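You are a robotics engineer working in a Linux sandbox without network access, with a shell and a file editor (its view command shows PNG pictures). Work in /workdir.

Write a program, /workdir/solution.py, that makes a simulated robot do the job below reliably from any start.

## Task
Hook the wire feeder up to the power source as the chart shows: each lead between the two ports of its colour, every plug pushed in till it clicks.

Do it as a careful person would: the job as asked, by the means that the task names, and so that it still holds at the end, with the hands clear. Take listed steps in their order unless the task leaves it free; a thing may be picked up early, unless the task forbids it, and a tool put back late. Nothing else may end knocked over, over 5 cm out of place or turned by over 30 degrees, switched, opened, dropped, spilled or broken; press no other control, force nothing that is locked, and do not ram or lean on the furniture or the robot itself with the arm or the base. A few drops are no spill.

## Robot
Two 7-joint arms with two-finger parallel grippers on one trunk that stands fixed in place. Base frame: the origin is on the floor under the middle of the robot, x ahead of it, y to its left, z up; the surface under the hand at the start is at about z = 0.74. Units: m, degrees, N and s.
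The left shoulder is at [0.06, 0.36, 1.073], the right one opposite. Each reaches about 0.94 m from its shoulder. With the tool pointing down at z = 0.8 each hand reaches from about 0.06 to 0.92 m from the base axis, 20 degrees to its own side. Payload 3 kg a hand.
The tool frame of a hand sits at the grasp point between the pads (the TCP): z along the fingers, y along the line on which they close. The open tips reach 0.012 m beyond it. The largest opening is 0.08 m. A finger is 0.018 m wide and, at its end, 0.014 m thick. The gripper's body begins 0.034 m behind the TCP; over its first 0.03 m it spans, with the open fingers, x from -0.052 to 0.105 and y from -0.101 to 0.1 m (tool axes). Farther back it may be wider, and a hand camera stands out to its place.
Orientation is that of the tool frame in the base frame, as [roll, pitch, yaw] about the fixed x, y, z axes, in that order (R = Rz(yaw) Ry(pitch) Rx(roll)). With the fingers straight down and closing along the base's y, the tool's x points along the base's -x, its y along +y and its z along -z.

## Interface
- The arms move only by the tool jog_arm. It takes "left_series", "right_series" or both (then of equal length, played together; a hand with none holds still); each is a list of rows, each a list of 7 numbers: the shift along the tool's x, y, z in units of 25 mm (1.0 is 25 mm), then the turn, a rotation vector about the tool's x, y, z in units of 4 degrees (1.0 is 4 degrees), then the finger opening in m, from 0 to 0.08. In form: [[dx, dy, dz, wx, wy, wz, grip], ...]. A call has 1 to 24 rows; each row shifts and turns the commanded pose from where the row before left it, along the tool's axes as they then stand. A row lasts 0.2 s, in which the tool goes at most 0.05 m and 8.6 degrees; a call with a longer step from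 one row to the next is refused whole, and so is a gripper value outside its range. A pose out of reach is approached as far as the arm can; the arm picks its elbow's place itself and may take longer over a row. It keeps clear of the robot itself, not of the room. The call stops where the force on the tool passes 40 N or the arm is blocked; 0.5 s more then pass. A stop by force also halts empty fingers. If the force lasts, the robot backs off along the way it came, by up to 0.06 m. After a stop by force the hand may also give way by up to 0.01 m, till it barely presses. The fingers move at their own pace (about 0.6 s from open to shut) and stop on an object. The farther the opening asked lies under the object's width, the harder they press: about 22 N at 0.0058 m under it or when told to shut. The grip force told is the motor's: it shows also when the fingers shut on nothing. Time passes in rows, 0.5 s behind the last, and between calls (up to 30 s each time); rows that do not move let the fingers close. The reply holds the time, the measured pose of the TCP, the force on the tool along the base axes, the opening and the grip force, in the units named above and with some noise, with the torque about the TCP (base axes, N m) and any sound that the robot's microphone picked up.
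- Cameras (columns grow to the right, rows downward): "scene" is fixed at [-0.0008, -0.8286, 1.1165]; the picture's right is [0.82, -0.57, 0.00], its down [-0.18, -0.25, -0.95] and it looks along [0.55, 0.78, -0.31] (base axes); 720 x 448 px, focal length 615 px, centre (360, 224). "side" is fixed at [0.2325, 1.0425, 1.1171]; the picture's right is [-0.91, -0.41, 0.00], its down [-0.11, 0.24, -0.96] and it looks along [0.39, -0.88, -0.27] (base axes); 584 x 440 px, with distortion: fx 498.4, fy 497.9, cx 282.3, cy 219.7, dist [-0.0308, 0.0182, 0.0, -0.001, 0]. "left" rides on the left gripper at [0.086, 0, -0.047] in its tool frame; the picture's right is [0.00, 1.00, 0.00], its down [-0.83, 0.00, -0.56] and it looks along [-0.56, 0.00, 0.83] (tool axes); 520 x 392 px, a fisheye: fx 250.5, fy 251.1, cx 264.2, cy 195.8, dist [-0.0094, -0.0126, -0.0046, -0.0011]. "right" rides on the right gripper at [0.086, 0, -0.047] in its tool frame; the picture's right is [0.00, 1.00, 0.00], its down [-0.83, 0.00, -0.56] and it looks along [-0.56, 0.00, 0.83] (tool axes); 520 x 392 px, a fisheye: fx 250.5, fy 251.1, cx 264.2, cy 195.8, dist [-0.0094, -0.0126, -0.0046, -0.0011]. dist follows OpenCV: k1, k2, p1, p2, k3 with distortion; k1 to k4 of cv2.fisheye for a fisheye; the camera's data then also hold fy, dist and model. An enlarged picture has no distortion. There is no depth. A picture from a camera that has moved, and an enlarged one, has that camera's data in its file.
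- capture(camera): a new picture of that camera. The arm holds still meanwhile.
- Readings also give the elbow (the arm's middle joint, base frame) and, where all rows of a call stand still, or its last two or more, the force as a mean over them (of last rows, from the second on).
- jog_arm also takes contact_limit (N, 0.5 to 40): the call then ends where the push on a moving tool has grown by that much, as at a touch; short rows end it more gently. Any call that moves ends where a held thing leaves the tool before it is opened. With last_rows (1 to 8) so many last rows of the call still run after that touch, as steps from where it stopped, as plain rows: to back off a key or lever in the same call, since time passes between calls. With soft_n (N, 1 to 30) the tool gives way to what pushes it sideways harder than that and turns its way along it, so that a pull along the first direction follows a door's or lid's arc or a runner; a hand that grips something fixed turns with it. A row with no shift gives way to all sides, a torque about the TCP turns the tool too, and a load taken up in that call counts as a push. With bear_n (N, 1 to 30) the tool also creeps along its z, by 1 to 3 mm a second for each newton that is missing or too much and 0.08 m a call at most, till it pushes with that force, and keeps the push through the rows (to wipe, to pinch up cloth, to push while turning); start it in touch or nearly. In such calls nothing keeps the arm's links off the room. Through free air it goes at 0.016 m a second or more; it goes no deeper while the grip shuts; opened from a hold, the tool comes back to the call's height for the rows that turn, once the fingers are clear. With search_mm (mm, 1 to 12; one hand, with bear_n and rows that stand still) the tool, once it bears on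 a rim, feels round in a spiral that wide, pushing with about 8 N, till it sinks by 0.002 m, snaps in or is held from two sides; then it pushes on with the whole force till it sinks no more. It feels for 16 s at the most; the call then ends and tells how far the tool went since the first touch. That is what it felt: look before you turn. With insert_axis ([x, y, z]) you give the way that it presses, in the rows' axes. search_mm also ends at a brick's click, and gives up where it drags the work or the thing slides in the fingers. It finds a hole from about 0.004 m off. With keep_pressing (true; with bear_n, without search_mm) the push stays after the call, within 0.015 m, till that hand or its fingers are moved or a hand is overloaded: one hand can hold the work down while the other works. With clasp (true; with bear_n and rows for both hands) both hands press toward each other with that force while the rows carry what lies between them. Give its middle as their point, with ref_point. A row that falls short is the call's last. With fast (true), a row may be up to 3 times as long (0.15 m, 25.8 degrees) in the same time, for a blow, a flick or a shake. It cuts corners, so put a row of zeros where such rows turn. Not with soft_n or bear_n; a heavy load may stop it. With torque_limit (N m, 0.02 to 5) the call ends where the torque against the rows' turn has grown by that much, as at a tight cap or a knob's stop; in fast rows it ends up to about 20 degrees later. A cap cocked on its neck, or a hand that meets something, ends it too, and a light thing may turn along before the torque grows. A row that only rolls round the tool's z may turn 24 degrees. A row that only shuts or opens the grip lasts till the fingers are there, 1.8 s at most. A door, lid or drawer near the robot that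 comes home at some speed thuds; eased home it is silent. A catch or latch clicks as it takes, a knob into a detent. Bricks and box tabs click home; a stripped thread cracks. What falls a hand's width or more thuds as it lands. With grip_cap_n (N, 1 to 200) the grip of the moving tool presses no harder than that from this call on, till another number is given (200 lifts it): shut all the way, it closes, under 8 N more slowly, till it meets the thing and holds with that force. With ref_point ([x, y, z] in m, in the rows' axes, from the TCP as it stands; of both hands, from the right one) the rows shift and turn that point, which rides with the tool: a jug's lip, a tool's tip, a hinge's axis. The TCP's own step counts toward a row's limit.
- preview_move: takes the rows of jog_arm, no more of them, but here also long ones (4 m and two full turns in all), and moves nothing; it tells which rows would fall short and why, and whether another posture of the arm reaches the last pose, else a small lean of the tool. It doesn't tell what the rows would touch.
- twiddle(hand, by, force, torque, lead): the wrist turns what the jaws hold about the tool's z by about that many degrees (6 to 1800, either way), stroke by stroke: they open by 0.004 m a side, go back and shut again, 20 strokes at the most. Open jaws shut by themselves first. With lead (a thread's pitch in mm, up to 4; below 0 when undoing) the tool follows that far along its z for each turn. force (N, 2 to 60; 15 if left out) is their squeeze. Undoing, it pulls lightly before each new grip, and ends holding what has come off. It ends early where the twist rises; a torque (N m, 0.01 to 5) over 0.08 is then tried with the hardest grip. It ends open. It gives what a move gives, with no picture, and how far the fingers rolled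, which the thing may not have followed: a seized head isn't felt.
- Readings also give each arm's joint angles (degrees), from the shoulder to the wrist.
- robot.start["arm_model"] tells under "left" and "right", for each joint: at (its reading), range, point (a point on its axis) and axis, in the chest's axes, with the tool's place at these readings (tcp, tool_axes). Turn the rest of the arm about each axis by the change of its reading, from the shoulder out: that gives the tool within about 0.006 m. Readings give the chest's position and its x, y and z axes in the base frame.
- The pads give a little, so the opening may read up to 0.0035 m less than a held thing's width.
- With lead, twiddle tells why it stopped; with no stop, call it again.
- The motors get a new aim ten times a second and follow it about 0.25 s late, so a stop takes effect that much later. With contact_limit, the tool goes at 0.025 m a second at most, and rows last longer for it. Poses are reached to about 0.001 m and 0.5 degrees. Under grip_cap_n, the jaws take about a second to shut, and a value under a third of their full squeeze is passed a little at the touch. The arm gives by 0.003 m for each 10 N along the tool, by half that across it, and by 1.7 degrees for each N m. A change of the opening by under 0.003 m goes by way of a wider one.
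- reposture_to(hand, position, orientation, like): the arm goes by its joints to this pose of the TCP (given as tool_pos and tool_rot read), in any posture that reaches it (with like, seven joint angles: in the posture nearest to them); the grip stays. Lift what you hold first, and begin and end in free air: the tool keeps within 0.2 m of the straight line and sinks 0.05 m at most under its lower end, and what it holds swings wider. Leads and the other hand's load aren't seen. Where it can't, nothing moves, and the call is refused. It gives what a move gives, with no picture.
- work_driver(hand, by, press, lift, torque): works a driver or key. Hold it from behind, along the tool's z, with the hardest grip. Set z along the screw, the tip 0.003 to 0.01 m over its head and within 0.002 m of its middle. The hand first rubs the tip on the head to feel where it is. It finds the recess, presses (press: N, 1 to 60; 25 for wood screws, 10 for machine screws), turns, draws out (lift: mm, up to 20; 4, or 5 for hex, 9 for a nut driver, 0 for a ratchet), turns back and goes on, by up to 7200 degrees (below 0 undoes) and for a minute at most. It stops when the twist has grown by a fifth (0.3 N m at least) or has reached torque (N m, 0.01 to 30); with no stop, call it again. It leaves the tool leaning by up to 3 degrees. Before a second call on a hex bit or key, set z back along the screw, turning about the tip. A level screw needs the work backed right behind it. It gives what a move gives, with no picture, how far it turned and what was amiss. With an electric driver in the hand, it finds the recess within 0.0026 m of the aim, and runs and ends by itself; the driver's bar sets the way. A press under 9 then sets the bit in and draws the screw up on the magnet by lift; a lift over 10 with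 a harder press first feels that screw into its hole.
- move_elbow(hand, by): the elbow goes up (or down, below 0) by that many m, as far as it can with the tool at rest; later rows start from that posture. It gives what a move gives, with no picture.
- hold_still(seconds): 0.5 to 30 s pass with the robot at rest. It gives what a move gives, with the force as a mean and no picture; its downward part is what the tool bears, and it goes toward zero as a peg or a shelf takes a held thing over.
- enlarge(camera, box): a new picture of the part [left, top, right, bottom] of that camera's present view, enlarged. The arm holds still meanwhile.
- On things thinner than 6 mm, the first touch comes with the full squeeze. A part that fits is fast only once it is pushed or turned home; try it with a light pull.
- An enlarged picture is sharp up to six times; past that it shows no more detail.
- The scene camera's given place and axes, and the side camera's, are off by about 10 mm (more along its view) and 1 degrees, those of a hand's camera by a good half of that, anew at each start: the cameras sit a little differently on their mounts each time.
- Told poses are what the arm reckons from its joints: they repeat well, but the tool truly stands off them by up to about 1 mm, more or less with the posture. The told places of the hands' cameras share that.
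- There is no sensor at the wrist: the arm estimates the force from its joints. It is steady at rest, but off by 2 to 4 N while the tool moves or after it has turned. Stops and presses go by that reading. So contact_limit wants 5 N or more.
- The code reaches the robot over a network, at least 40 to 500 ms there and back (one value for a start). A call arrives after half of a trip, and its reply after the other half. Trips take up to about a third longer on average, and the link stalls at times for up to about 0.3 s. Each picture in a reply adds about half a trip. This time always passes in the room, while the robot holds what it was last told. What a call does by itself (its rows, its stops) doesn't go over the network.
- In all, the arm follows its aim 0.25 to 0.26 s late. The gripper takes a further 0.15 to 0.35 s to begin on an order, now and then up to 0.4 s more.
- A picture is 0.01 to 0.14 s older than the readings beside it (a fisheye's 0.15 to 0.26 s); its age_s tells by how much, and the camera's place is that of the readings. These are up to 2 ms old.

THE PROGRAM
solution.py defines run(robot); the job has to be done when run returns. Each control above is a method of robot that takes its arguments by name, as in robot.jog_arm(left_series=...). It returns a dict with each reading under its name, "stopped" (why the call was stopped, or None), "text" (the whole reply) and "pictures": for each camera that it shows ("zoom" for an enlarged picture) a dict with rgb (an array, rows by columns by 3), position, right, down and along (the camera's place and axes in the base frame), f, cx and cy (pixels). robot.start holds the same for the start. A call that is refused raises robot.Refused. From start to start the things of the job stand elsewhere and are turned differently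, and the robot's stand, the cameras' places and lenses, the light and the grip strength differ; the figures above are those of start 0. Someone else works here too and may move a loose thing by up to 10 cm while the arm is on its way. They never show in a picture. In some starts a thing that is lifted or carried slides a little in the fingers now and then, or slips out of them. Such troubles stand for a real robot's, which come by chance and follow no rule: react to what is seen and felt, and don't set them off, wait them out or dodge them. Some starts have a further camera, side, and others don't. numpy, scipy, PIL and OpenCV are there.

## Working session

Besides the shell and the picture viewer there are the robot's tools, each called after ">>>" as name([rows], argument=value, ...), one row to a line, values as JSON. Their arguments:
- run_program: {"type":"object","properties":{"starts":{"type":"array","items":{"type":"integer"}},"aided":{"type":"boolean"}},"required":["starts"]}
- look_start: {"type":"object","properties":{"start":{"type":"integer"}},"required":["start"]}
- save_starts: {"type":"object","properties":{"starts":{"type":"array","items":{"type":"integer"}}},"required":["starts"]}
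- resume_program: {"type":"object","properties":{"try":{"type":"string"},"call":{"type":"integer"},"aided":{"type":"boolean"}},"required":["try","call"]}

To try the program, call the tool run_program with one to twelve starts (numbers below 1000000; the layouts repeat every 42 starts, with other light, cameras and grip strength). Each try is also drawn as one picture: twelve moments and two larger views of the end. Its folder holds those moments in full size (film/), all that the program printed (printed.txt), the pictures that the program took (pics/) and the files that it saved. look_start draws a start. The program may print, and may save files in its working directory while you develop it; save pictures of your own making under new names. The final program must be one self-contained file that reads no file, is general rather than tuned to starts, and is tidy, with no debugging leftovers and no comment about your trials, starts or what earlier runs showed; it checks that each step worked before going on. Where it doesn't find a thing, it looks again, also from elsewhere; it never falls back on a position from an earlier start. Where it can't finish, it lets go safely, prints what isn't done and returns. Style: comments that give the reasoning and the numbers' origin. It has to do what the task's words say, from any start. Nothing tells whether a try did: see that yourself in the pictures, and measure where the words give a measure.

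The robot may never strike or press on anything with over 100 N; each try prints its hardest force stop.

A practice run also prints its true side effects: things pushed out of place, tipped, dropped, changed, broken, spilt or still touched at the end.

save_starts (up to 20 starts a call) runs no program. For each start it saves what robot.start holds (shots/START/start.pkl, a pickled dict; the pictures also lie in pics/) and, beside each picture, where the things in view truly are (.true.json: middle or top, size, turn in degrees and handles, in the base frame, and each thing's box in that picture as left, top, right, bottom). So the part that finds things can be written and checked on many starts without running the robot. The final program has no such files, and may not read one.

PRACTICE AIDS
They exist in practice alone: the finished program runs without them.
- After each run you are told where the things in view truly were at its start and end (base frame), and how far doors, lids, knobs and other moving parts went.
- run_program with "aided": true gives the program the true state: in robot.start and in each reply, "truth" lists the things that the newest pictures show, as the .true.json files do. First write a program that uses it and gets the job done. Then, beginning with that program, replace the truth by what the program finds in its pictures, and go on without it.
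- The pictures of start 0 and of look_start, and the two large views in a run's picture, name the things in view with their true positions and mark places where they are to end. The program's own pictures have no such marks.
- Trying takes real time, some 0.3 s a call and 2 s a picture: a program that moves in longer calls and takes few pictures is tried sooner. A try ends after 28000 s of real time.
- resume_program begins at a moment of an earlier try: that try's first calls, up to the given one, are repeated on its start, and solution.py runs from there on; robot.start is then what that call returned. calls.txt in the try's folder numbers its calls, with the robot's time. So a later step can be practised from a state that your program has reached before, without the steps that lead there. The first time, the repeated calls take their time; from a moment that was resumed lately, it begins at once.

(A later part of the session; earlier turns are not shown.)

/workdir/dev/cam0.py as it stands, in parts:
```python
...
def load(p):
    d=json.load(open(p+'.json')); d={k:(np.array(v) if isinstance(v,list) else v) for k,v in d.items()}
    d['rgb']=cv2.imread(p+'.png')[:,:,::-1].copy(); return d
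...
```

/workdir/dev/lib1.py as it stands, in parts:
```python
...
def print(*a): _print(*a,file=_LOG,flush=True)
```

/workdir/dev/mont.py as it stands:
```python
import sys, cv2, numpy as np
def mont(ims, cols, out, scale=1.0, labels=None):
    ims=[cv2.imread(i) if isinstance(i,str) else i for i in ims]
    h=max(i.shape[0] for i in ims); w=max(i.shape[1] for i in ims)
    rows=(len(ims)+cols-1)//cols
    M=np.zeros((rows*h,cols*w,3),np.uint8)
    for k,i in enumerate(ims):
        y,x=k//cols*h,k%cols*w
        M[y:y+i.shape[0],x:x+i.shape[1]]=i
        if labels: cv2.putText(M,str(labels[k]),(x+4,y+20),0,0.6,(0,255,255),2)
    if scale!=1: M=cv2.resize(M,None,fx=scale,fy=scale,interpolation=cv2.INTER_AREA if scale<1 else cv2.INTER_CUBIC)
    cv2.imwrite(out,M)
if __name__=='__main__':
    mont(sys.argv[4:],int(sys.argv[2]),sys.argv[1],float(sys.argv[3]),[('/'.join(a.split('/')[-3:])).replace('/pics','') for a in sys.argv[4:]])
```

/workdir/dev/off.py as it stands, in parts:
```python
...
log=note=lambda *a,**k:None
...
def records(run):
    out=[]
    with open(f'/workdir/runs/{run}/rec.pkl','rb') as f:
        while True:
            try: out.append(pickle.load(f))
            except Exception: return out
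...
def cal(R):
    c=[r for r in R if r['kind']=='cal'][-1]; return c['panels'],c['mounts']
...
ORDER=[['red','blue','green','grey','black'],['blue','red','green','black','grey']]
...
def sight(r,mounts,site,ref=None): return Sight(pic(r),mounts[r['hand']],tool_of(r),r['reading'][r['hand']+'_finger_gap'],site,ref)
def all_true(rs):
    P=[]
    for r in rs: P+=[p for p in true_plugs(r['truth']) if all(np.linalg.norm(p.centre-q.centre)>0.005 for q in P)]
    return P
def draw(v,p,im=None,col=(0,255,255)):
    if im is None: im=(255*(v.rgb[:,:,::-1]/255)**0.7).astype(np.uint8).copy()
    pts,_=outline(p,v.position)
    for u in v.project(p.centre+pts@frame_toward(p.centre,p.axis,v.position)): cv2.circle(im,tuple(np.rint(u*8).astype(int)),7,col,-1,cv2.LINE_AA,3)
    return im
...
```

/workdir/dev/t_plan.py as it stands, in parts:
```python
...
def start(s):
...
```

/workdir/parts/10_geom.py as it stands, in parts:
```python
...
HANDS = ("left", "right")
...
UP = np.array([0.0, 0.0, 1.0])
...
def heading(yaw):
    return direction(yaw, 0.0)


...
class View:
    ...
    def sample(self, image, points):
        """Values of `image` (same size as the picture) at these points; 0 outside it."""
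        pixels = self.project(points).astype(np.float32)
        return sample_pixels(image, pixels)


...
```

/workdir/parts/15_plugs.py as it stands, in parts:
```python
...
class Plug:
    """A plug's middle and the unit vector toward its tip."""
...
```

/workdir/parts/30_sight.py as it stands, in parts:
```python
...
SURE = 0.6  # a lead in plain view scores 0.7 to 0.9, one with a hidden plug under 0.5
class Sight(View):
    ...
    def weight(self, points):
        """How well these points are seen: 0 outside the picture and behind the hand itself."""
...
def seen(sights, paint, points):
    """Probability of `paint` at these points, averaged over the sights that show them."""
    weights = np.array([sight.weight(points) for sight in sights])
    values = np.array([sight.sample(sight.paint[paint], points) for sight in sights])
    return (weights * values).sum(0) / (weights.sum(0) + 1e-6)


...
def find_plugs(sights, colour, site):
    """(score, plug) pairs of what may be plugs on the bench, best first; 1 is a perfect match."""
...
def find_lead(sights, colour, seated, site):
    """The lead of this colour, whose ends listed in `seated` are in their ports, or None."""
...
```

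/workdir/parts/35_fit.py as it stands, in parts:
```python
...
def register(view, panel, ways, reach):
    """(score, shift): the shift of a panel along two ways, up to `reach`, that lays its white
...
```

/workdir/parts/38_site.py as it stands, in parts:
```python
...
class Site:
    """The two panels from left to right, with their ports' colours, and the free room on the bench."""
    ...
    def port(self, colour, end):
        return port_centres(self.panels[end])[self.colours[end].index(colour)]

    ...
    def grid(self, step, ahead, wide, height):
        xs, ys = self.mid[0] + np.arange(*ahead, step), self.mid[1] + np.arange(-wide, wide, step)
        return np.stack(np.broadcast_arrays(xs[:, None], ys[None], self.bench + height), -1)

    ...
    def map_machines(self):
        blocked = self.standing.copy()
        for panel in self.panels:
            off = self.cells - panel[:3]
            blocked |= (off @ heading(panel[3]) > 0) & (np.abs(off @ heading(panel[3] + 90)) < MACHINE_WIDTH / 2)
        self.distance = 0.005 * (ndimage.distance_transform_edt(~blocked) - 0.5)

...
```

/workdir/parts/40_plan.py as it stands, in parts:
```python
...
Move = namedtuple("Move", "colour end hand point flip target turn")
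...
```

>>> run_program(starts=[0,2,8,15], aided=true)

```text
start 0: the program ran to its end; ended at 349 s after 215 calls; force stops 0; side effects: none; picture: runs/009_start0/film.png
truly, at the start (base frame, m): blue water hose middle [0.369, 0.22, 0.744]; blue plug middle [0.505, 0.276, 0.749], turned -93.0 degrees; blue plug middle [0.5, 0.152, 0.749], turned -93.0 degrees; black welding cable middle [0.358, 0.043, 0.743]; black plug middle [0.494, 0.097, 0.752], turned -94.0 degrees; black plug middle [0.487, -0.027, 0.753], turned -93.0 degrees; red water hose middle [0.471, -0.033, 0.745]; red plug middle [0.602, 0.037, 0.749], turned -87.0 degrees; red plug middle [0.609, -0.087, 0.749], turned -87.0 degrees; grey control lead middle [0.418, -0.223, 0.745]; grey plug middle [0.519, -0.118, 0.751], turned -69.0 degrees; grey plug middle [0.563, -0.234, 0.751], turned -69.0 degrees; green gas hose middle [0.373, -0.302, 0.747]; green plug middle [0.516, -0.325, 0.749], turned -127.0 degrees; green plug middle [0.449, -0.432, 0.749], turned -122.0 degrees; power source middle [0.874, 0.132, 0.886], turned -88.0 degrees
truly, at the end (base frame, m): blue water hose middle [0.372, 0.115, 0.755]; blue plug middle [0.507, 0.27, 0.75], turned -49.0 degrees; blue plug middle [0.422, -0.082, 0.752], turned -154.0 degrees; black welding cable middle [0.424, 0.033, 0.753]; black plug middle [0.552, 0.115, 0.753], turned -99.0 degrees; black plug middle [0.501, -0.151, 0.753], turned -158.0 degrees; red water hose middle [0.544, -0.105, 0.764]; red plug middle [0.668, 0.025, 0.784], turned -87.0 degrees; red plug middle [0.665, -0.208, 0.784], turned -90.0 degrees; grey control lead middle [0.438, 0.198, 0.747]; grey plug middle [0.555, 0.399, 0.751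], turned -42.0 degrees; grey plug middle [0.372, -0.03, 0.751], turned 159.0 degrees; green gas hose middle [0.339, -0.315, 0.74]; green plug middle [0.472, -0.306, 0.749], turned -115.0 degrees; green plug middle [0.449, -0.432, 0.749], turned -122.0 degrees
Stopped: too many attempts. Not plugged in: black at the left machine, black at the right machine, grey at the left machine, grey at the right machine, green at the left machine, green at the right machine, blue at the left machine, blue at the right machine.

start 2: the program ran to its end; ended at 364 s after 191 calls; force stops 0; side effects: none; picture: runs/009_start2/film.png
truly, at the start (base frame, m): blue water hose middle [0.45, 0.25, 0.745]; blue plug middle [0.566, 0.343, 0.749], turned -76.0 degrees; blue plug middle [0.595, 0.222, 0.749], turned -76.0 degrees; black welding cable middle [0.437, 0.019, 0.748]; black plug middle [0.576, 0.062, 0.752], turned -94.0 degrees; black plug middle [0.564, -0.061, 0.752], turned -100.0 degrees; red water hose middle [0.444, -0.058, 0.745]; red plug middle [0.579, 0.004, 0.749], turned -92.0 degrees; red plug middle [0.578, -0.121, 0.749], turned -89.0 degrees; grey control lead middle [0.395, -0.269, 0.745]; grey plug middle [0.506, -0.175, 0.751], turned -75.0 degrees; grey plug middle [0.539, -0.295, 0.751], turned -75.0 degrees; green gas hose middle [0.426, -0.478, 0.745]; green plug middle [0.551, -0.401, 0.749], turned -83.0 degrees; green plug middle [0.566, -0.524, 0.749], turned -83.0 degrees; power source middle [0.875, 0.069, 0.886], turned -90.0 degrees
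truly, at the end (base frame, m): blue water hose middle [0.432, 0.085, 0.748]; blue plug middle [0.523, 0.309, 0.75], turned -31.0 degrees; blue plug middle [0.406, -0.156, 0.752], turned 167.0 degrees; black welding cable middle [0.476, 0.195, 0.754]; black plug middle [0.549, 0.411, 0.752], turned -34.0 degrees; black plug middle [0.509, -0.038, 0.753], turned -173.0 degrees; red water hose middle [0.477, -0.242, 0.754]; red plug middle [0.472, 0.002, 0.749], turned 7.0 degrees; red plug middle [0.547, -0.474, 0.75], turned -157.0 degrees; grey control lead middle [0.383, -0.046, 0.745]; grey plug middle [0.461, 0.137, 0.751], turned -49.0 degrees; grey plug middle [0.481, -0.236, 0.751], turned -154.0 degrees; green gas hose middle [0.388, -0.393, 0.744]; green plug middle [0.549, -0.399, 0.749], turned -119.0 degrees; green plug middle [0.445, -0.536, 0.749], turned -132.0 degrees
Stopped: too many attempts. Not plugged in: black at the left machine, black at the right machine, grey at the left machine, grey at the right machine, green at the left machine, green at the right machine, blue at the left machine, blue at the right machine, red at the left machine, red at the right machine.

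start 8: the program ran to its end; ended at 354 s after 223 calls; force stops 0; side effects: none; picture: runs/009_start8/film.png
truly, at the start (base frame, m): blue water hose middle [0.412, 0.441, 0.743]; blue plug middle [0.559, 0.423, 0.749], turned -122.0 degrees; blue plug middle [0.494, 0.317, 0.749], turned -122.0 degrees; black welding cable middle [0.469, 0.181, 0.746]; black plug middle [0.585, 0.272, 0.752], turned -76.0 degrees; black plug middle [0.614, 0.152, 0.752], turned -76.0 degrees; red water hose middle [0.521, 0.046, 0.746]; red plug middle [0.659, 0.1, 0.749], turned -94.0 degrees; red plug middle [0.651, -0.024, 0.749], turned -94.0 degrees; grey control lead middle [0.487, -0.058, 0.745]; grey plug middle [0.607, 0.024, 0.751], turned -81.0 degrees; grey plug middle [0.627, -0.099, 0.751], turned -81.0 degrees; green gas hose middle [0.49, -0.395, 0.745]; green plug middle [0.606, -0.304, 0.749], turned -77.0 degrees; green plug middle [0.634, -0.425, 0.749], turned -77.0 degrees; wire feeder middle [0.947, -0.123, 0.866], turned -94.0 degrees
truly, at the end (base frame, m): blue water hose middle [0.455, 0.18, 0.745]; blue plug middle [0.554, 0.387, 0.75], turned -32.0 degrees; blue plug middle [0.498, -0.042, 0.75], turned -154.0 degrees; black welding cable middle [0.494, 0.242, 0.758]; black plug middle [0.694, 0.27, 0.784], turned -89.0 degrees; black plug middle [0.514, 0.126, 0.753], turned -102.0 degrees; red water hose middle [0.565, -0.096, 0.755]; red plug middle [0.701, 0.074, 0.784], turned -89.0 degrees; red plug middle [0.524, -0.337, 0.75], turned 177.0 degrees; grey control lead middle [0.459, -0.285, 0.748]; grey plug middle [0.604, -0.147, 0.751], turned -63.0 degrees; grey plug middle [0.496, -0.487, 0.751],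 turned -161.0 degrees; green gas hose middle [0.467, -0.352, 0.746]; green plug middle [0.606, -0.304, 0.749], turned -90.0 degrees; green plug middle [0.581, -0.338, 0.751], turned -65.0 degrees
Stopped: too many attempts. Not plugged in: black at the right machine, grey at the left machine, grey at the right machine, green at the left machine, green at the right machine, blue at the left machine, blue at the right machine, red at the right machine.

start 15: the program ran to its end; ended at 341 s after 212 calls; force stops 0; side effects: none; picture: runs/009_start15/film.png
truly, at the start (base frame, m): blue water hose middle [0.382, 0.493, 0.745]; blue plug middle [0.529, 0.481, 0.749], turned -119.0 degrees; blue plug middle [0.469, 0.373, 0.749], turned -119.0 degrees; black welding cable middle [0.313, 0.261, 0.746]; black plug middle [0.459, 0.243, 0.752], turned -122.0 degrees; black plug middle [0.394, 0.137, 0.752], turned -122.0 degrees; red water hose middle [0.377, 0.04, 0.745]; red plug middle [0.505, 0.12, 0.749], turned -86.0 degrees; red plug middle [0.513, -0.003, 0.749], turned -86.0 degrees; grey control lead middle [0.313, -0.116, 0.745]; grey plug middle [0.398, 0.002, 0.751], turned -61.0 degrees; grey plug middle [0.459, -0.106, 0.751], turned -61.0 degrees; green gas hose middle [0.283, -0.362, 0.744]; green plug middle [0.405, -0.28, 0.749], turned -81.0 degrees; green plug middle [0.425, -0.402, 0.749], turned -81.0 degrees; hook-up chart middle [0.724, 0.53, 0.847], turned -97.0 degrees
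truly, at the end (base frame, m): blue water hose middle [0.345, 0.221, 0.755]; blue plug middle [0.491, 0.378, 0.75], turned -38.0 degrees; blue plug middle [0.347, 0.011, 0.75], turned -170.0 degrees; black welding cable middle [0.405, 0.072, 0.757]; black plug middle [0.377, 0.301, 0.753], turned 0.0 degrees; black plug middle [0.561, -0.06, 0.784], turned -91.0 degrees; red water hose middle [0.359, 0.05, 0.753]; red plug middle [0.565, 0.071, 0.784], turned -89.0 degrees; red plug middle [0.316, -0.114, 0.75], turned -163.0 degrees; grey control lead middle [0.282, -0.105, 0.742]; grey plug middle [0.291, 0.061, 0.751], turned -34.0 degrees; grey plug middle [0.457, -0.105, 0.751], turned -65.0 degrees; green gas hose middle [0.307, -0.233, 0.752]; green plug middle [0.388, -0.047, 0.75], turned -42.0 degrees; green plug middle [0.428, -0.4, 0.749], turned -126.0 degrees
Stopped: too many attempts. Not plugged in: black at the left machine, grey at the left machine, grey at the right machine, green at the left machine, green at the right machine, blue at the left machine, blue at the right machine, red at the right machine.
```

```bash
cd /workdir; cat > dev/short.py <<'E'
import sys,re
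def short(run,width=260,lo=0,hi=99):
    out=[];cur=''
    for l in open(f'/workdir/runs/{run}/log.txt'):
        l=l.rstrip(); w=l.split()
        if not w or w[0] in('.','PANEL','CAL'): continue
        nums=lambda s:[float(x) for x in re.findall(r'-?\d+\.?\d*',s)]
        if w[0]=='PLAN': out.append(cur); cur=f'{len(out)}|{w[1]} {w[3]}{w[4][0]} {w[5]} '+(''.join(w[6:]).replace("'",'') if w[6]!='[]' else '')
        elif w[0]=='LOCATE':
            n=nums(l); cur+=f' L{n[0]:.2f}'+(f'/p{n[1]:.1f}' if n[1]<0.8 else '')+(f' err{n[5:]}' if len(n)>5 and (max(map(abs,n[5:8]))>2.5 or max(map(abs,n[8:]))>4) else '')
        elif w[0]=='BLOCKED': cur+=' B%.0f'%nums(l)[2]
        elif w[0]=='GRIP': cur+=' g'+w[1]
        elif w[0]=='REG': n=nums(l); cur+=' r%.1f'%n[0]
        elif w[0]=='HELD': n=nums(l); cur+=' H%.2f/%.1f(%.0f,%.0f,%.0f y%.0f p%.0f)'%tuple(n[:7])+(' e(%.1f,%.1f,%.1f,%d,%d)'%tuple(n[7:12]) if len(n)>7 else '')
        elif w[0]=='ENTER':
            n=nums(l)
            if n[3]>=8: cur+=' miss'
        elif w[0]=='PUSH':
            n=nums(l); cur=re.sub(r' P[^ ]*$','',cur)+' P%.0f/%.0f%s'%(n[0],-n[1],'!' if 'True' in l else '')
        elif w[0]=='RESULT': cur+=' ok' if w[1]=='True' else ' FAIL'
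        elif w[0]=='INSPECT': cur+=('\n  I' if w[1]=='black' and w[2]=='0' else '')+f' {w[3]}/{w[4][:3]}/{w[5]}'
        elif w[0]=='!':
            for k,t in (('pop','POP'),('thud','THUD'),('left the tool','SLIP'),('passed its limit','FORCE'),('out of reach','REACH'),('blocked','ARMBLOCK')):
                if k in l: cur+=' '+t
            if not re.search('snap|pop|thud|left the tool|passed its|out of reach|as much as was asked',l): cur+=' <'+l[:150]+'>'
        elif w[0]=='?': cur+=' <'+l[:150]+'>'
        elif w[0].isupper(): cur+=' '+l.strip()[:60]
    out.append(cur)
    return ['\n'.join(x[:width] for x in o.split('\n')) for o in out[lo:hi] if o]
if __name__=='__main__':
    for run in sys.argv[1:]: print('==',run); print('\n'.join(short(run)))
E
python dev/short.py 009_start0 009_start2 009_start8 009_start15
cat > dev/show_plan.py <<'E'
from off import *
def frames(run,res=0.003):
    R=records(run); panels,mounts=cal(R); site=Site(panels,ORDER); ims=[];lab=[];S=[]
    for r in R:
        if r['kind']=='pic' and 'look_down' in r['stack']: S.append(r)
        if r['kind']=='plan':
            G=site.grid(res,(-0.42,0.1),0.6,0.01)[::-1,::-1]; V=[sight(x,mounts,site) for x in S]; S=[]
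            W=np.array([v.weight(G) for v in V]); im=np.take_along_axis(np.array([v.sample(v.rgb,G)*(150/np.exp(v.bench_logs)) for v in V]),W.argmax(0)[None,...,None],0)[0]
            im=np.clip(im[...,::-1],0,255).astype(np.uint8).copy(); px=lambda p:np.rint((G[0,0,:2]-p[...,:2])[...,::-1]/res).astype(np.int32)
            for c,(l,s) in r['leads'].items():
                if s<SURE: cv2.polylines(im,[px(l)],False,(255,0,255),1)
            if r['move']:
                m=Move(*r['move']); a=r['leads'][m.colour][0][[0,1,*range(2,31,2),31,32]][::1-2*m.end][m.point]; b=site.port(m.colour,m.end) if m.target is None else m.target
                cv2.arrowedLine(im,tuple(px(a)),tuple(px(b)),(0,255,255),1,tipLength=0.05)
            ims.append(im); lab.append(f"{run[9:]}.{len(ims)}")
    return ims,lab
if __name__=='__main__':
    ims=[];lab=[]; res=float(os.environ.get('RES',0.003))
    for a in sys.argv[1:]:
        run,*rg=a.split(':'); i,l=frames(run,res); sl=slice(int(rg[0])-1,int(rg[-1])) if rg else slice(None); ims+=i[sl]; lab+=l[sl]
    mont(ims,int(round(1600/(1.2/res))),'/tmp/a.png',labels=lab)
E
cd dev; python show_plan.py 009_start0 009_start2 009_start8
```

```text
== 009_start0
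1|29 G1~r 1.7/5.5  L0.53 g-1.1 ok
2|52 U1~l 1.4/5.1 [grey:0.37] L0.79 g-0.9 ok
3|75 G0~l 0.8/3.5  L0.57 B5 g-1.1 ok
4|96 K1~r 1.5/2.8  L0.60 g-0.3 ok
5|119 R1~r 0.6/9.2 [black:0.43] L0.79 g-0.6 ok
6|136 G0~l 1.0/2.3  L0.53 g-1.1 ok
7|153 R1r 0.0/1.6  L0.78 g-0.9 r1.6 r0.8 H0.62/1.0(-0,1,1 y1 p3) e(1.0,0.9,1.1,1,0) P14/19! ok
8|185 R0l 0.0/1.9  L0.79 g-0.9 r0.8 r0.7 H0.62/1.0(0,1,-1 y-2 p1) e(0.4,-0.2,0.4,-1,1) P14/17! ok
== 009_start2
1|29 G0~l 0.7/11.0  L0.51 g-1.4 ok
2|46 U1~l 0.6/5.8  L0.80 g-1.0 ok
3|69 N1~r 0.7/4.8 [grey:0.54] L0.74 g-0.8 ok
4|92 R1~r 0.6/2.8 [grey:0.52] L0.79 g-1.0 ok
5|115 R1t7r 1.3/2.2 [grey:0.52] g-1.2 ok
6|134 U0~l 0.6/2.4 [black:0.54,grey:0.49] L0.81 g-1.0 ok
7|157 R0~r 0.7/2.3 [black:0.54,grey:0.52] L0.69/p0.7 B9 FAIL
8|176 K0~l 1.4/2.6 [black:0.56,grey:0.52] L0.63 g-0.6 ok
== 009_start8
1|29 R1~r 0.6/9.6  L0.80 g-0.9 ok
2|46 G1~r 0.6/8.1  L0.49 g-1.2 ok
3|63 U1~l 0.9/5.4  L0.77 g-1.1 ok
4|80 N1~r 0.7/3.5  L0.74 g-0.6 ok
5|97 K0l 0.0/1.8  L0.62 g-0.6 r1.1 r0.7 H0.53/1.0(-0,1,-0 y-0 p0) e(-0.3,0.0,0.7,0,0) P14/20! ok
6|129 R0l 0.0/2.4  L0.80 g-0.9 r0.7 r0.7 H0.65/1.0(-0,0,0 y-0 p-0) e(-0.7,-0.6,0.5,0,0) P14/20! ok
7|161 U1~r 1.7/3.8  < ? 163 right hand would fall short: row 4 (row 4: joint 1, 7 at its end (1 is at the shoulder); short by 0.076 m and 0.0 degrees; another posture of t> FAIL
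8|166 U1~l 2.2/4.2  L0.78 g-1.1 ok
9|183 K1r 0.2/2.0  REACH < ? 185 right hand would fall short: row 1, 2, 3 (row 1: joint 1 at its end (1 is at the shoulder); short by 0.196 m and 16.0 degrees; another posture > FAIL
10|188 R1~r 1.0/2.3  < ? 190 right hand would fall short: row 1, 4 (row 1: joint 1, 3, 7 at its end (1 is at the shoulder); short by 0.045 m and 3.0 degrees; another postur> FAIL
11|193 K1t3l 0.7/2.7  g-0.8 ok
12|206 G0~r 0.7/2.5  L0.51 B5 g-1.2 ok
== 009_start15
1|29 R1~r 0.6/6.1  L0.79 g-0.8 ok
2|46 N0~r 0.6/4.9  L0.74 g-0.4 ok
3|69 K0~l 0.6/4.2 [grey:0.58] L0.63 g-0.3 ok
4|92 K1r 0.0/4.4 [grey:0.59] L0.63 g-0.3 r0.9 r1.1 H0.39/0.7(-0,0,2 y-1 p2) e(-0.7,-0.2,1.3,-2,2) miss miss miss miss miss miss miss P14/16! ok
5|164 U1~l 1.7/4.8 [grey:0.59] L0.78 err[-1.1, -0.1, -0.5, -180.0, -0.0] B5 g-0.8 ok
6|182 R0l 0.0/1.8  L0.78 g-0.8 r0.9 r0.9 H0.65/1.0(-0,1,1 y-0 p-0) e(-0.1,1.3,-0.6,-1,0) P14/14! ok
```

View /tmp/a.png

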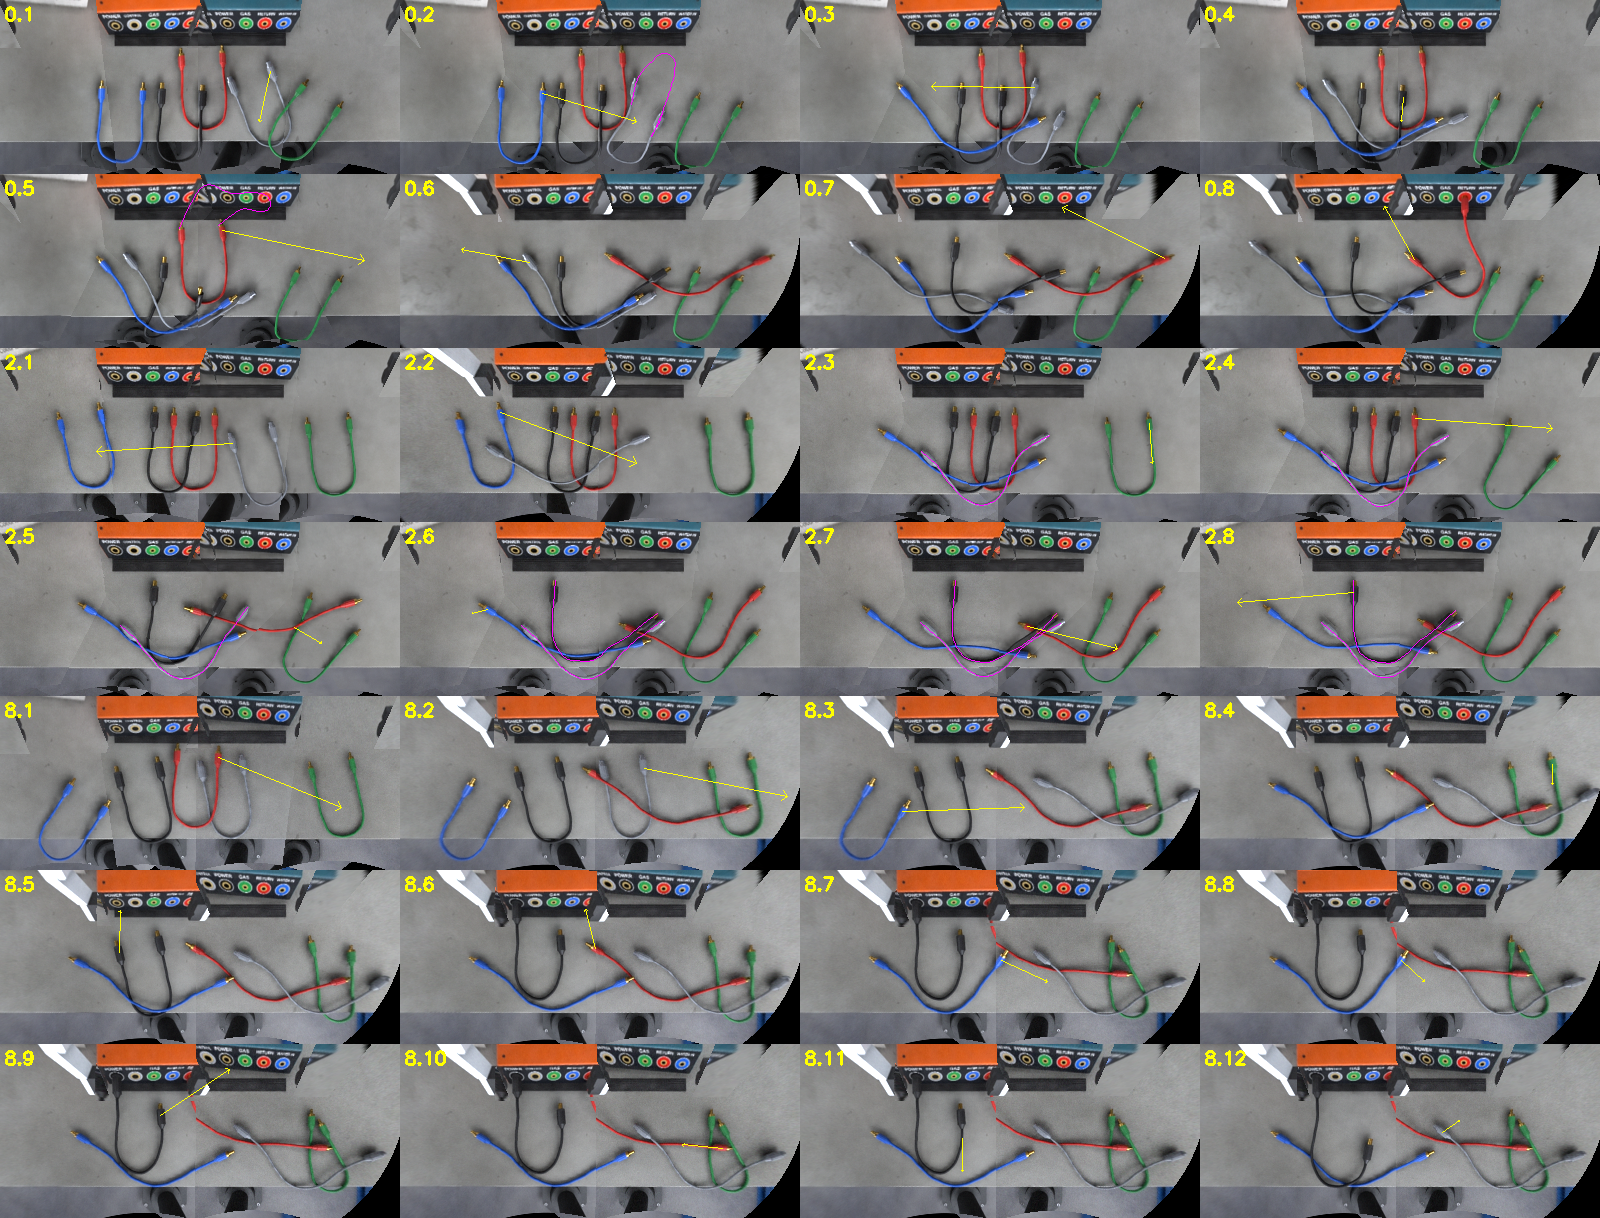

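```bash
cd /workdir; for h in r l; do grep -E "^   \. [0-9]+ [0-9.]+ $h " runs/009_start8/log.txt | awk 'NR%4==0' | sed -E 's/ F .* J / /; s/^ +\. //; s/(\.[0-9]{2})[0-9]+/\1/g; s/\.[0-9]([],])/\1/g; s/, /,/g' | head -$([ $h = r ] && echo 30 || echo 14); done
cat > dev/show_held.py <<'E'
from off import *
def helds(run):
    R=records(run); panels,mounts=cal(R); site=Site(panels,ORDER); ref={}; last=[]
    for r in R:
        if r['kind']=='pic':
            if 'look_down' in r['stack'] and r['hand'] not in ref: ref[r['hand']]=sight(r,mounts,site).bench_logs
            last=last[-1:]+[r]
        if r['kind']=='held': yield r,last,(lambda last=last:[sight(x,mounts,site,ref[x['hand']]) for x in last])
if __name__=='__main__':
    ims=[];lab=[]
    for a in sys.argv[1:]:
        run,*rg=a.split(':')
        for r,last,V in helds(run):
            if rg and not int(rg[0])<=last[0]['n']<=int(rg[1]): continue
            V=V(); inward=heading(r['panel'][3]); p=Plug(*r['found'])
            for v,way in zip(V,(inward,np.cross(UP,inward))):
                v.position=v.position-register(v,r['panel'],np.array([way,UP]),0.004)[1]; ims.append(cv2.resize(draw(v,p),(392,392),interpolation=cv2.INTER_AREA)); lab.append(f"{run[9:]}:{last[0]['n']}")
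    mont(ims,4,'/tmp/a.png',labels=lab)
E
cd dev; python show_held.py 009_start15 009_start8
```

```text
8 13.1 r [0.37,-0.29,0.99] [-179,0,179] [10,-35,1,164,1,52,11]
16 25.3 r [0.62,-0.17,0.89] [155,11,-154] [-9,22,24,121,31,37,-41]
24 38.4 r [0.59,-0.12,0.95] [179,-24,179] [44,30,-29,94,21,84,9]
34 57.9 r [0.64,-0.02,0.81] [179,4,173] [55,44,-27,100,25,38,22]
39 68.8 r [0.49,-0.38,0.83] [-179,4,112] [60,18,-56,150,30,21,45]
43 75.0 r [0.49,-0.38,0.87] [179,5,112] [74,12,-72,151,16,24,55]
51 93.4 r [0.60,-0.10,0.82] [-179,4,-174] [60,37,-35,116,34,32,-3]
56 104.3 r [0.52,-0.52,0.83] [179,4,123] [42,30,-55,137,48,29,5]
60 110.3 r [0.52,-0.52,0.87] [180,5,123] [49,26,-63,139,39,31,11]
68 126.2 r [0.38,-0.41,0.99] [179,-0,179] [36,-49,-47,161,-38,63,20]
85 156.7 r [0.62,-0.42,0.82] [179,4,-168] [36,34,-41,124,46,32,-51]
90 164.6 r [0.56,-0.42,0.83] [-179,4,162] [49,29,-51,136,47,28,-22]
94 170.5 r [0.56,-0.42,0.87] [179,5,162] [56,24,-59,138,40,31,-18]
102 182.1 r [0.37,-0.29,1.00] [-179,0,179] [52,-46,-43,161,-34,61,38]
132 220.0 r [0.38,-0.33,1.00] [179,-0,179] [50,-51,-48,161,-39,64,35]
162 258.3 r [0.55,0.03,0.87] [-180,-0,143] [164,-53,-116,105,-55,60,106]
171 270.2 r [0.37,-0.41,0.99] [179,-0,-179] [56,-73,-62,158,-58,84,36]
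189 301.5 r [0.52,-0.32,0.87] [180,0,83] [115,-15,-114,144,-27,33,119]
207 332.2 r [0.56,-0.10,0.87] [179,0,-125] [140,-52,-108,120,-60,59,11]
214 340.9 r [0.56,-0.10,0.75] [179,4,-128] [147,-61,-123,118,-75,46,20]
218 345.9 r [0.59,-0.15,0.78] [179,5,-152] [142,-56,-122,118,-72,45,37]
222 351.7 r [0.59,-0.15,0.87] [-179,5,-152] [135,-49,-111,121,-63,51,34]
8 13.1 l [0.56,0.16,0.89] [179,29,-179] [22,12,-6,137,-76,8,91]
16 25.3 l [0.38,0.30,1.00] [-179,0,179] [-16,-40,29,163,22,55,-7]
24 38.4 l [0.59,0.19,0.95] [179,-25,179] [-17,29,38,100,-9,81,24]
34 57.9 l [0.38,0.35,1.00] [179,0,179] [-26,-41,29,163,22,56,-16]
51 93.4 l [0.38,0.30,1.00] [-179,0,-179] [-22,-42,34,162,27,56,-10]
68 126.2 l [0.48,0.32,0.82] [-179,4,150] [-42,15,39,153,-29,13,-6]
73 136.5 l [0.49,-0.03,0.83] [179,4,123] [0,35,41,120,-40,34,12]
77 142.4 l [0.49,-0.03,0.86] [-179,5,123] [-4,32,46,121,-36,36,9]
85 156.7 l [0.37,0.30,0.99] [-179,0,180] [-20,-41,32,162,25,56,-9]
102 182.1 l [0.57,0.26,0.81] [-179,4,-168] [-20,24,26,133,-32,23,45]
107 190.2 l [0.65,0.26,0.83] [-179,5,-178] [-21,32,29,119,-30,31,31]
114 198.4 l [0.66,0.26,0.78] [179,4,-179] [-18,40,26,113,-34,30,32]
118 201.5 l [0.67,0.26,0.78] [179,4,-179] [-18,41,26,111,-34,31,32]
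122 204.6 l [0.68,0.26,0.78] [179,4,-179] [-18,42,26,109,-34,32,31]
```

View /tmp/a.png

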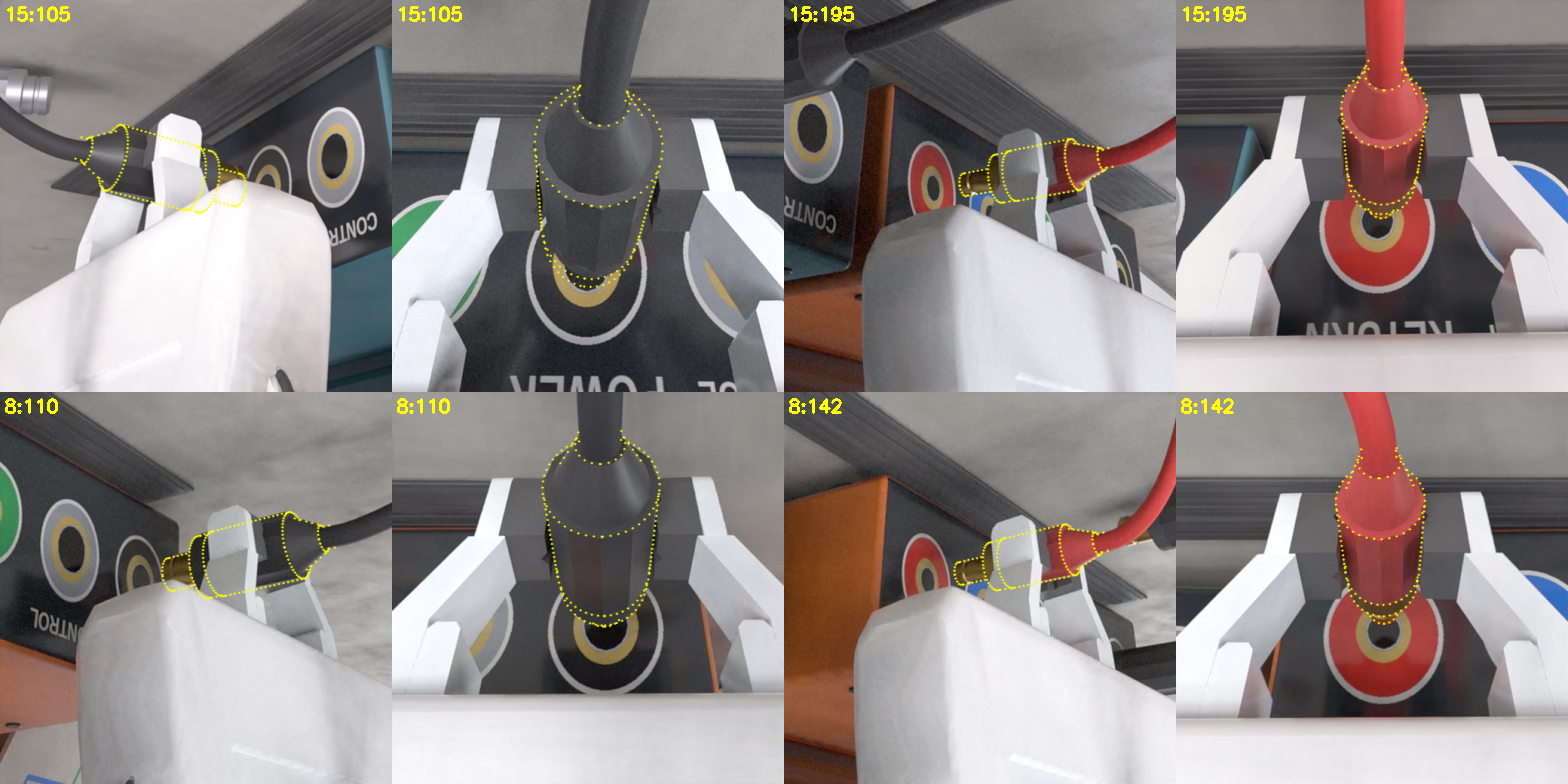

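```bash
cd /workdir/dev; python - <<'E'
from off import *
for s in range(20):
    st=pickle.load(open(f'/workdir/shots/{s}/start.pkl','rb')); o=[]
    for h in HANDS:
        p=st['pictures'][h]; R=Rotation.from_euler('xyz',st[h+'_tool_rot'],degrees=True).as_matrix(); e=(np.array(p['position'])-st[h+'_tool_pos'])@R
        o.append(f"{(e*1000).round()} {np.degrees(np.arctan2(e[0],-e[2])):.0f} along {(np.array(p['along'])@R).round(2)} f {p['f']:.0f} {p.get('model')} {p['rgb'].shape[:2]}")
    print(s,o[0],'' if o[0][:16]==o[1][:16] else '|| '+o[1][:22],np.round(st['chest position'],3),np.round(st['arm_model']['left']['point'][0],2))
E
grep -h -A14 'HELD 0.39' ../runs/009_start15/log.txt | cut -c1-150 | head -8; grep -h -E 'ENTER|PUSH' ../runs/009_start15/log.txt | head -40 | tr '\n' ';' | sed 's/ \+/ /g'
```

```text
0 [ 86.   0. -48.] 60 along [-0.56 -0.    0.83] f 250 fisheye (392, 520) || [ 85.   0. -48.] 61 al [-0.    -0.     1.073] [0.06 0.36 0.  ]
1 [ 86.  -0. -49.] 61 along [-0.56 -0.    0.83] f 250 fisheye (392, 520) || [ 86.   1. -48.] 61 al [-0.     0.     1.073] [0.06 0.36 0.  ]
2 [ 86.  -0. -48.] 61 along [-0.56 -0.    0.83] f 250 fisheye (392, 520) || [ 86.   0. -48.] 61 al [-0.     0.     1.073] [0.06 0.36 0.  ]
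3 [ 86.   0. -49.] 60 along [-0.56 -0.    0.83] f 250 fisheye (392, 520) || [ 85.   0. -48.] 61 al [ 0.    -0.     1.073] [0.06 0.36 0.  ]
4 [ 86.   0. -48.] 61 along [-0.56 -0.    0.83] f 250 fisheye (392, 520) || [ 86.  -1. -48.] 61 al [0.    0.    1.073] [0.06 0.36 0.  ]
5 [ 86.   0. -48.] 61 along [-0.56  0.    0.83] f 250 fisheye (392, 520) || [ 85.   0. -48.] 61 al [-0.    -0.     1.073] [0.06 0.36 0.  ]
6 [ 86.  -0. -48.] 61 along [-0.56  0.    0.83] f 250 fisheye (392, 520) || [ 86.   0. -48.] 61 al [0.    0.    1.073] [0.06 0.36 0.  ]
7 [ 86.   0. -49.] 60 along [-0.56 -0.    0.83] f 250 fisheye (392, 520) || [ 86.  -0. -48.] 61 al [-0.    -0.     1.073] [0.06 0.36 0.  ]
8 [ 86.  -0. -48.] 61 along [-0.56 -0.    0.83] f 250 fisheye (392, 520)  [-0.    -0.     1.073] [0.06 0.36 0.  ]
9 [ 86.  -0. -48.] 61 along [-0.56 -0.    0.83] f 250 fisheye (392, 520) || [ 84.  -0. -47.] 61 al [-0.     0.     1.073] [0.06 0.36 0.  ]
10 [ 86.  -0. -48.] 61 along [-0.56 -0.    0.83] f 250 fisheye (392, 520) || [ 86.   0. -48.] 61 al [-0.     0.     1.073] [0.06 0.36 0.  ]
11 [ 86.  -0. -49.] 60 along [-0.56 -0.    0.83] f 250 fisheye (392, 520) || [ 87.   0. -48.] 61 al [-0.    -0.     1.073] [0.06 0.36 0.  ]
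12 [ 86.   0. -48.] 61 along [-0.56  0.    0.83] f 250 fisheye (392, 520) || [ 85.  -0. -48.] 61 al [-0.    -0.     1.073] [0.06 0.36 0.  ]
13 [ 85.   0. -49.] 60 along [-0.56  0.    0.83] f 250 fisheye (392, 520) || [ 85.  -1. -48.] 61 al [0.    0.    1.073] [0.06 0.36 0.  ]
14 [ 86.   0. -48.] 61 along [-0.56  0.    0.83] f 250 fisheye (392, 520)  [-0.     0.     1.073] [0.06 0.36 0.  ]
15 [ 86.   0. -48.] 61 along [-0.56  0.    0.83] f 250 fisheye (392, 520) || [ 85.   0. -48.] 61 al [-0.     0.     1.073] [0.06 0.36 0.  ]
16 [ 86.   0. -48.] 61 along [-0.56 -0.    0.83] f 250 fisheye (392, 520)  [ 0.    -0.     1.073] [0.06 0.36 0.  ]
17 [ 85.  -0. -48.] 60 along [-0.56  0.    0.83] f 250 fisheye (392, 520) || [ 86.  -1. -48.] 61 al [ 0.    -0.     1.073] [0.06 0.36 0.  ]
18 [ 86.   0. -48.] 60 along [-0.56 -0.    0.83] f 250 fisheye (392, 520) || [ 85.  -1. -48.] 61 al [0.    0.    1.073] [0.06 0.36 0.  ]
19 [ 86.  -0. -48.] 61 along [-0.56 -0.    0.83] f 250 fisheye (392, 520) || [ 87.   0. -48.] 61 al [-0.     0.     1.073] [0.06 0.36 0.  ]
HELD 0.39 paint 0.65 [-0.3448  0.0077  1.914 ] yaw -0.6 pitch 2.3 err [-0.7 -0.2  1.3] -2 2
   . 107 204.4 r [0.5282, -0.0593, 0.785] [179.6, 2.7, -178.9] F [-0.8, 0.8, -1.1] gap 0.0241 24.3 J [99, 64, -66, 120, 78, 55, -14]
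   . 108 206.4 r [0.5322, -0.0597, 0.7846] [-179.7, 2.6, -178.4] F [-0.2, 1.7, -2.1] gap 0.0241 23.7 J [98, 65, -66, 119, 77, 55, -13]
   . 109 207.3 r [0.5352, -0.0592, 0.7849] [179.9, 2.3, -178.5] F [-7.3, 2.3, -0.5] gap 0.0241 24.7 J [97, 65, -65, 118, 77, 56, -14]
  ENTER (0, 0) 0.3 7.1
   . 110 208.1 r [0.5353, -0.0591, 0.7848] [179.9, 2.2, -178.5] F [-13.8, 0.5, 1.0] gap 0.0241 24.0 J [97, 65, -65, 118, 77, 56, -14]
  ENTER (0, 0) 0.4 13.6
   . 111 209.0 r [0.5307, -0.0595, 0.7843] [179.9, 2.3, -178.5] F [1.2, 1.7, -2.1] gap 0.0241 24.0 J [98, 64, -65, 119, 77, 55, -14]
 ENTER (0, 0) 0.3 7.1; ENTER (0, 0) 0.4 13.6; ENTER (0, 1) 0.3 5.8; ENTER (0, 1) 0.4 11.7; ENTER (0, -1) 0.2 5.2; ENTER (0, -1) 0.3 13.6; ENTER (1, 0) 0.2 5.9; ENTER (1, 0) 0.3 12.1; ENTER (-1, 0) 0.0 4.0; ENTER (-1, 0) 0.1 11.1; ENTER (1, 1) 0.0 4.9; ENTER (1, 1) 0.1 11.5; ENTER (-1, -1) -0.1 8.4; ENTER (-1, 1) 1.5 -0.5; ENTER (-1, 1) 3.7 -1.0; PUSH -0.3 [1. 1. 0.5] False; PUSH 1.6 [-2.8 -1.7 1.3] False; PUSH 4.4 [-3. -1.6 1.9] False; PUSH 6.3 [-3.6 -0.3 0.7] False; PUSH 7.2 [-7.1 -1.4 1. ] False; PUSH 8.6 [-12.6 -2.7 2.8] False; PUSH 9.6 [-16.9 -1.2 2.8] False; PUSH 12.0 [-13.1 -0.9 0.5] False; PUSH 13.8 [-16. -0.9 -0.3] True; ENTER (0, 0) 2.6 -1.7; ENTER (0, 0) 4.0 -0.6; PUSH -0.0 [ 0.6 0.8 -0.2] False; PUSH 1.5 [-0.8 1.8 0.8] False; PUSH 4.1 [-1.8 2. 0.7] False; PUSH 6.8 [-2.8 1.5 -0.1] False; PUSH 8.1 [-6.8 3.7 1.3] False; PUSH 9.3 [-9.9 2.8 2.9] False; PUSH 11.0 [-8.9 1.3 1.3] False; PUSH 14.0 [-9.1 1.2 1.6] True; PUSH 14.1 [-13.9 1.3 2. ] True;
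```

```bash
cd /workdir/dev; cat > t_lead.py <<'E'
from off import *
def surveys(run):
    R=records(run); panels,mounts=cal(R); site=Site(panels,ORDER); S=[]; k=0
    for r in R:
        if r['kind']=='site': site.edge,site.standing=r['edge'],r['standing']; site.map_machines()
        if r['kind']=='pic' and 'look_down' in r['stack']: S.append(r)
        if r['kind']=='plan':
            k+=1; yield k,r,S,site,mounts; S=[]
if __name__=='__main__':
  ims=[]
  for a in sys.argv[1:]:
    run,kk,c=a.split(':')
    for k,r,S,site,mounts in surveys(run):
        if k!=int(kk): continue
        V=[sight(x,mounts,site) for x in S]
        print(a,'edge %.3f'%(site.edge-site.mid[0]),'true',[(p.centre[:2].round(2).tolist(),round(p.yaw)) for p in all_true(S) if p.colour==c])
        print('  ',[(round(s,2),p.centre[:2].round(2).tolist(),round(p.yaw)) for s,p in find_plugs(V,c,site)])
        l=find_lead(V,c,[e for e in (0,1) if (c,e) in r['seated']],site); res=0.0012
        y=np.mean([p.centre[1] for p in all_true(S) if p.colour==c] or [l.line[:,1].mean()])-site.mid[1]
        G=site.grid(res,(-0.42,0.0),0.32,0.01)[::-1,::-1]+[0,y,0]; W=np.array([v.weight(G) for v in V])
        im=np.take_along_axis(np.array([v.sample(v.rgb,G)*(150/np.exp(v.bench_logs)) for v in V]),W.argmax(0)[None,...,None],0)[0]; im=np.clip(im[...,::-1],0,255).astype(np.uint8).copy()
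        if l: cv2.polylines(im,[np.rint((G[0,0,:2]-l.line[:,:2])[:,::-1]/res).astype(np.int32)],False,(255,0,255),1); print('   score %.2f'%l.score)
        ims+=[im,(np.stack([seen(V,c,G)]*2+[np.maximum(seen(V,c,G),seen(V,'brass',G))],-1)*255).astype(np.uint8)]
  mont(ims,2,'/tmp/a.png')
E
python t_lead.py 009_start0:2:grey 009_start0:5:black 009_start15:4:grey 009_start2:6:grey
```

```text
009_start0:2:grey edge -0.325 true [([0.51, -0.12], -11), ([0.42, -0.2], -28)]
   [(0.92, [0.41, -0.19], -24), (0.83, [0.51, -0.12], -12), (0.6, [0.5, -0.12], 168), (0.56, [0.4, -0.19], 156), (0.37, [0.38, -0.18], 150), (0.37, [0.48, -0.11], 174)]
   score 0.37
009_start0:5:black edge -0.325 true [([0.49, 0.09], -4), ([0.41, -0.02], -15)]
   [(0.76, [0.5, 0.09], -6), (0.53, [0.65, -0.07], -156), (0.47, [0.65, 0.03], 156), (0.46, [0.65, -0.1], 126), (0.4, [0.65, 0.06], -138), (0.39, [0.65, -0.05], -108)]
   score 0.43
009_start15:4:grey edge -0.325 true [([0.28, 0.06], 55), ([0.46, -0.1], 25)]
   [(0.74, [0.46, -0.1], 24), (0.55, [0.44, -0.11], -150), (0.54, [0.28, 0.77], 180), (0.49, [0.28, 0.07], 60), (0.44, [0.3, 0.77], 0), (0.42, [0.32, 0.78], 180)]
   score 0.59
009_start2:6:grey edge -0.340 true [([0.46, 0.14], 45), ([0.48, -0.24], -55)]
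   [(0.53, [0.46, 0.14], 48), (0.4, [0.48, -0.24], -54), (0.38, [0.67, -0.82], 180), (0.38, [0.69, -0.82], 0), (0.36, [0.45, 0.12], -132), (0.35, [0.7, -0.82], 0)]
   score 0.49
```

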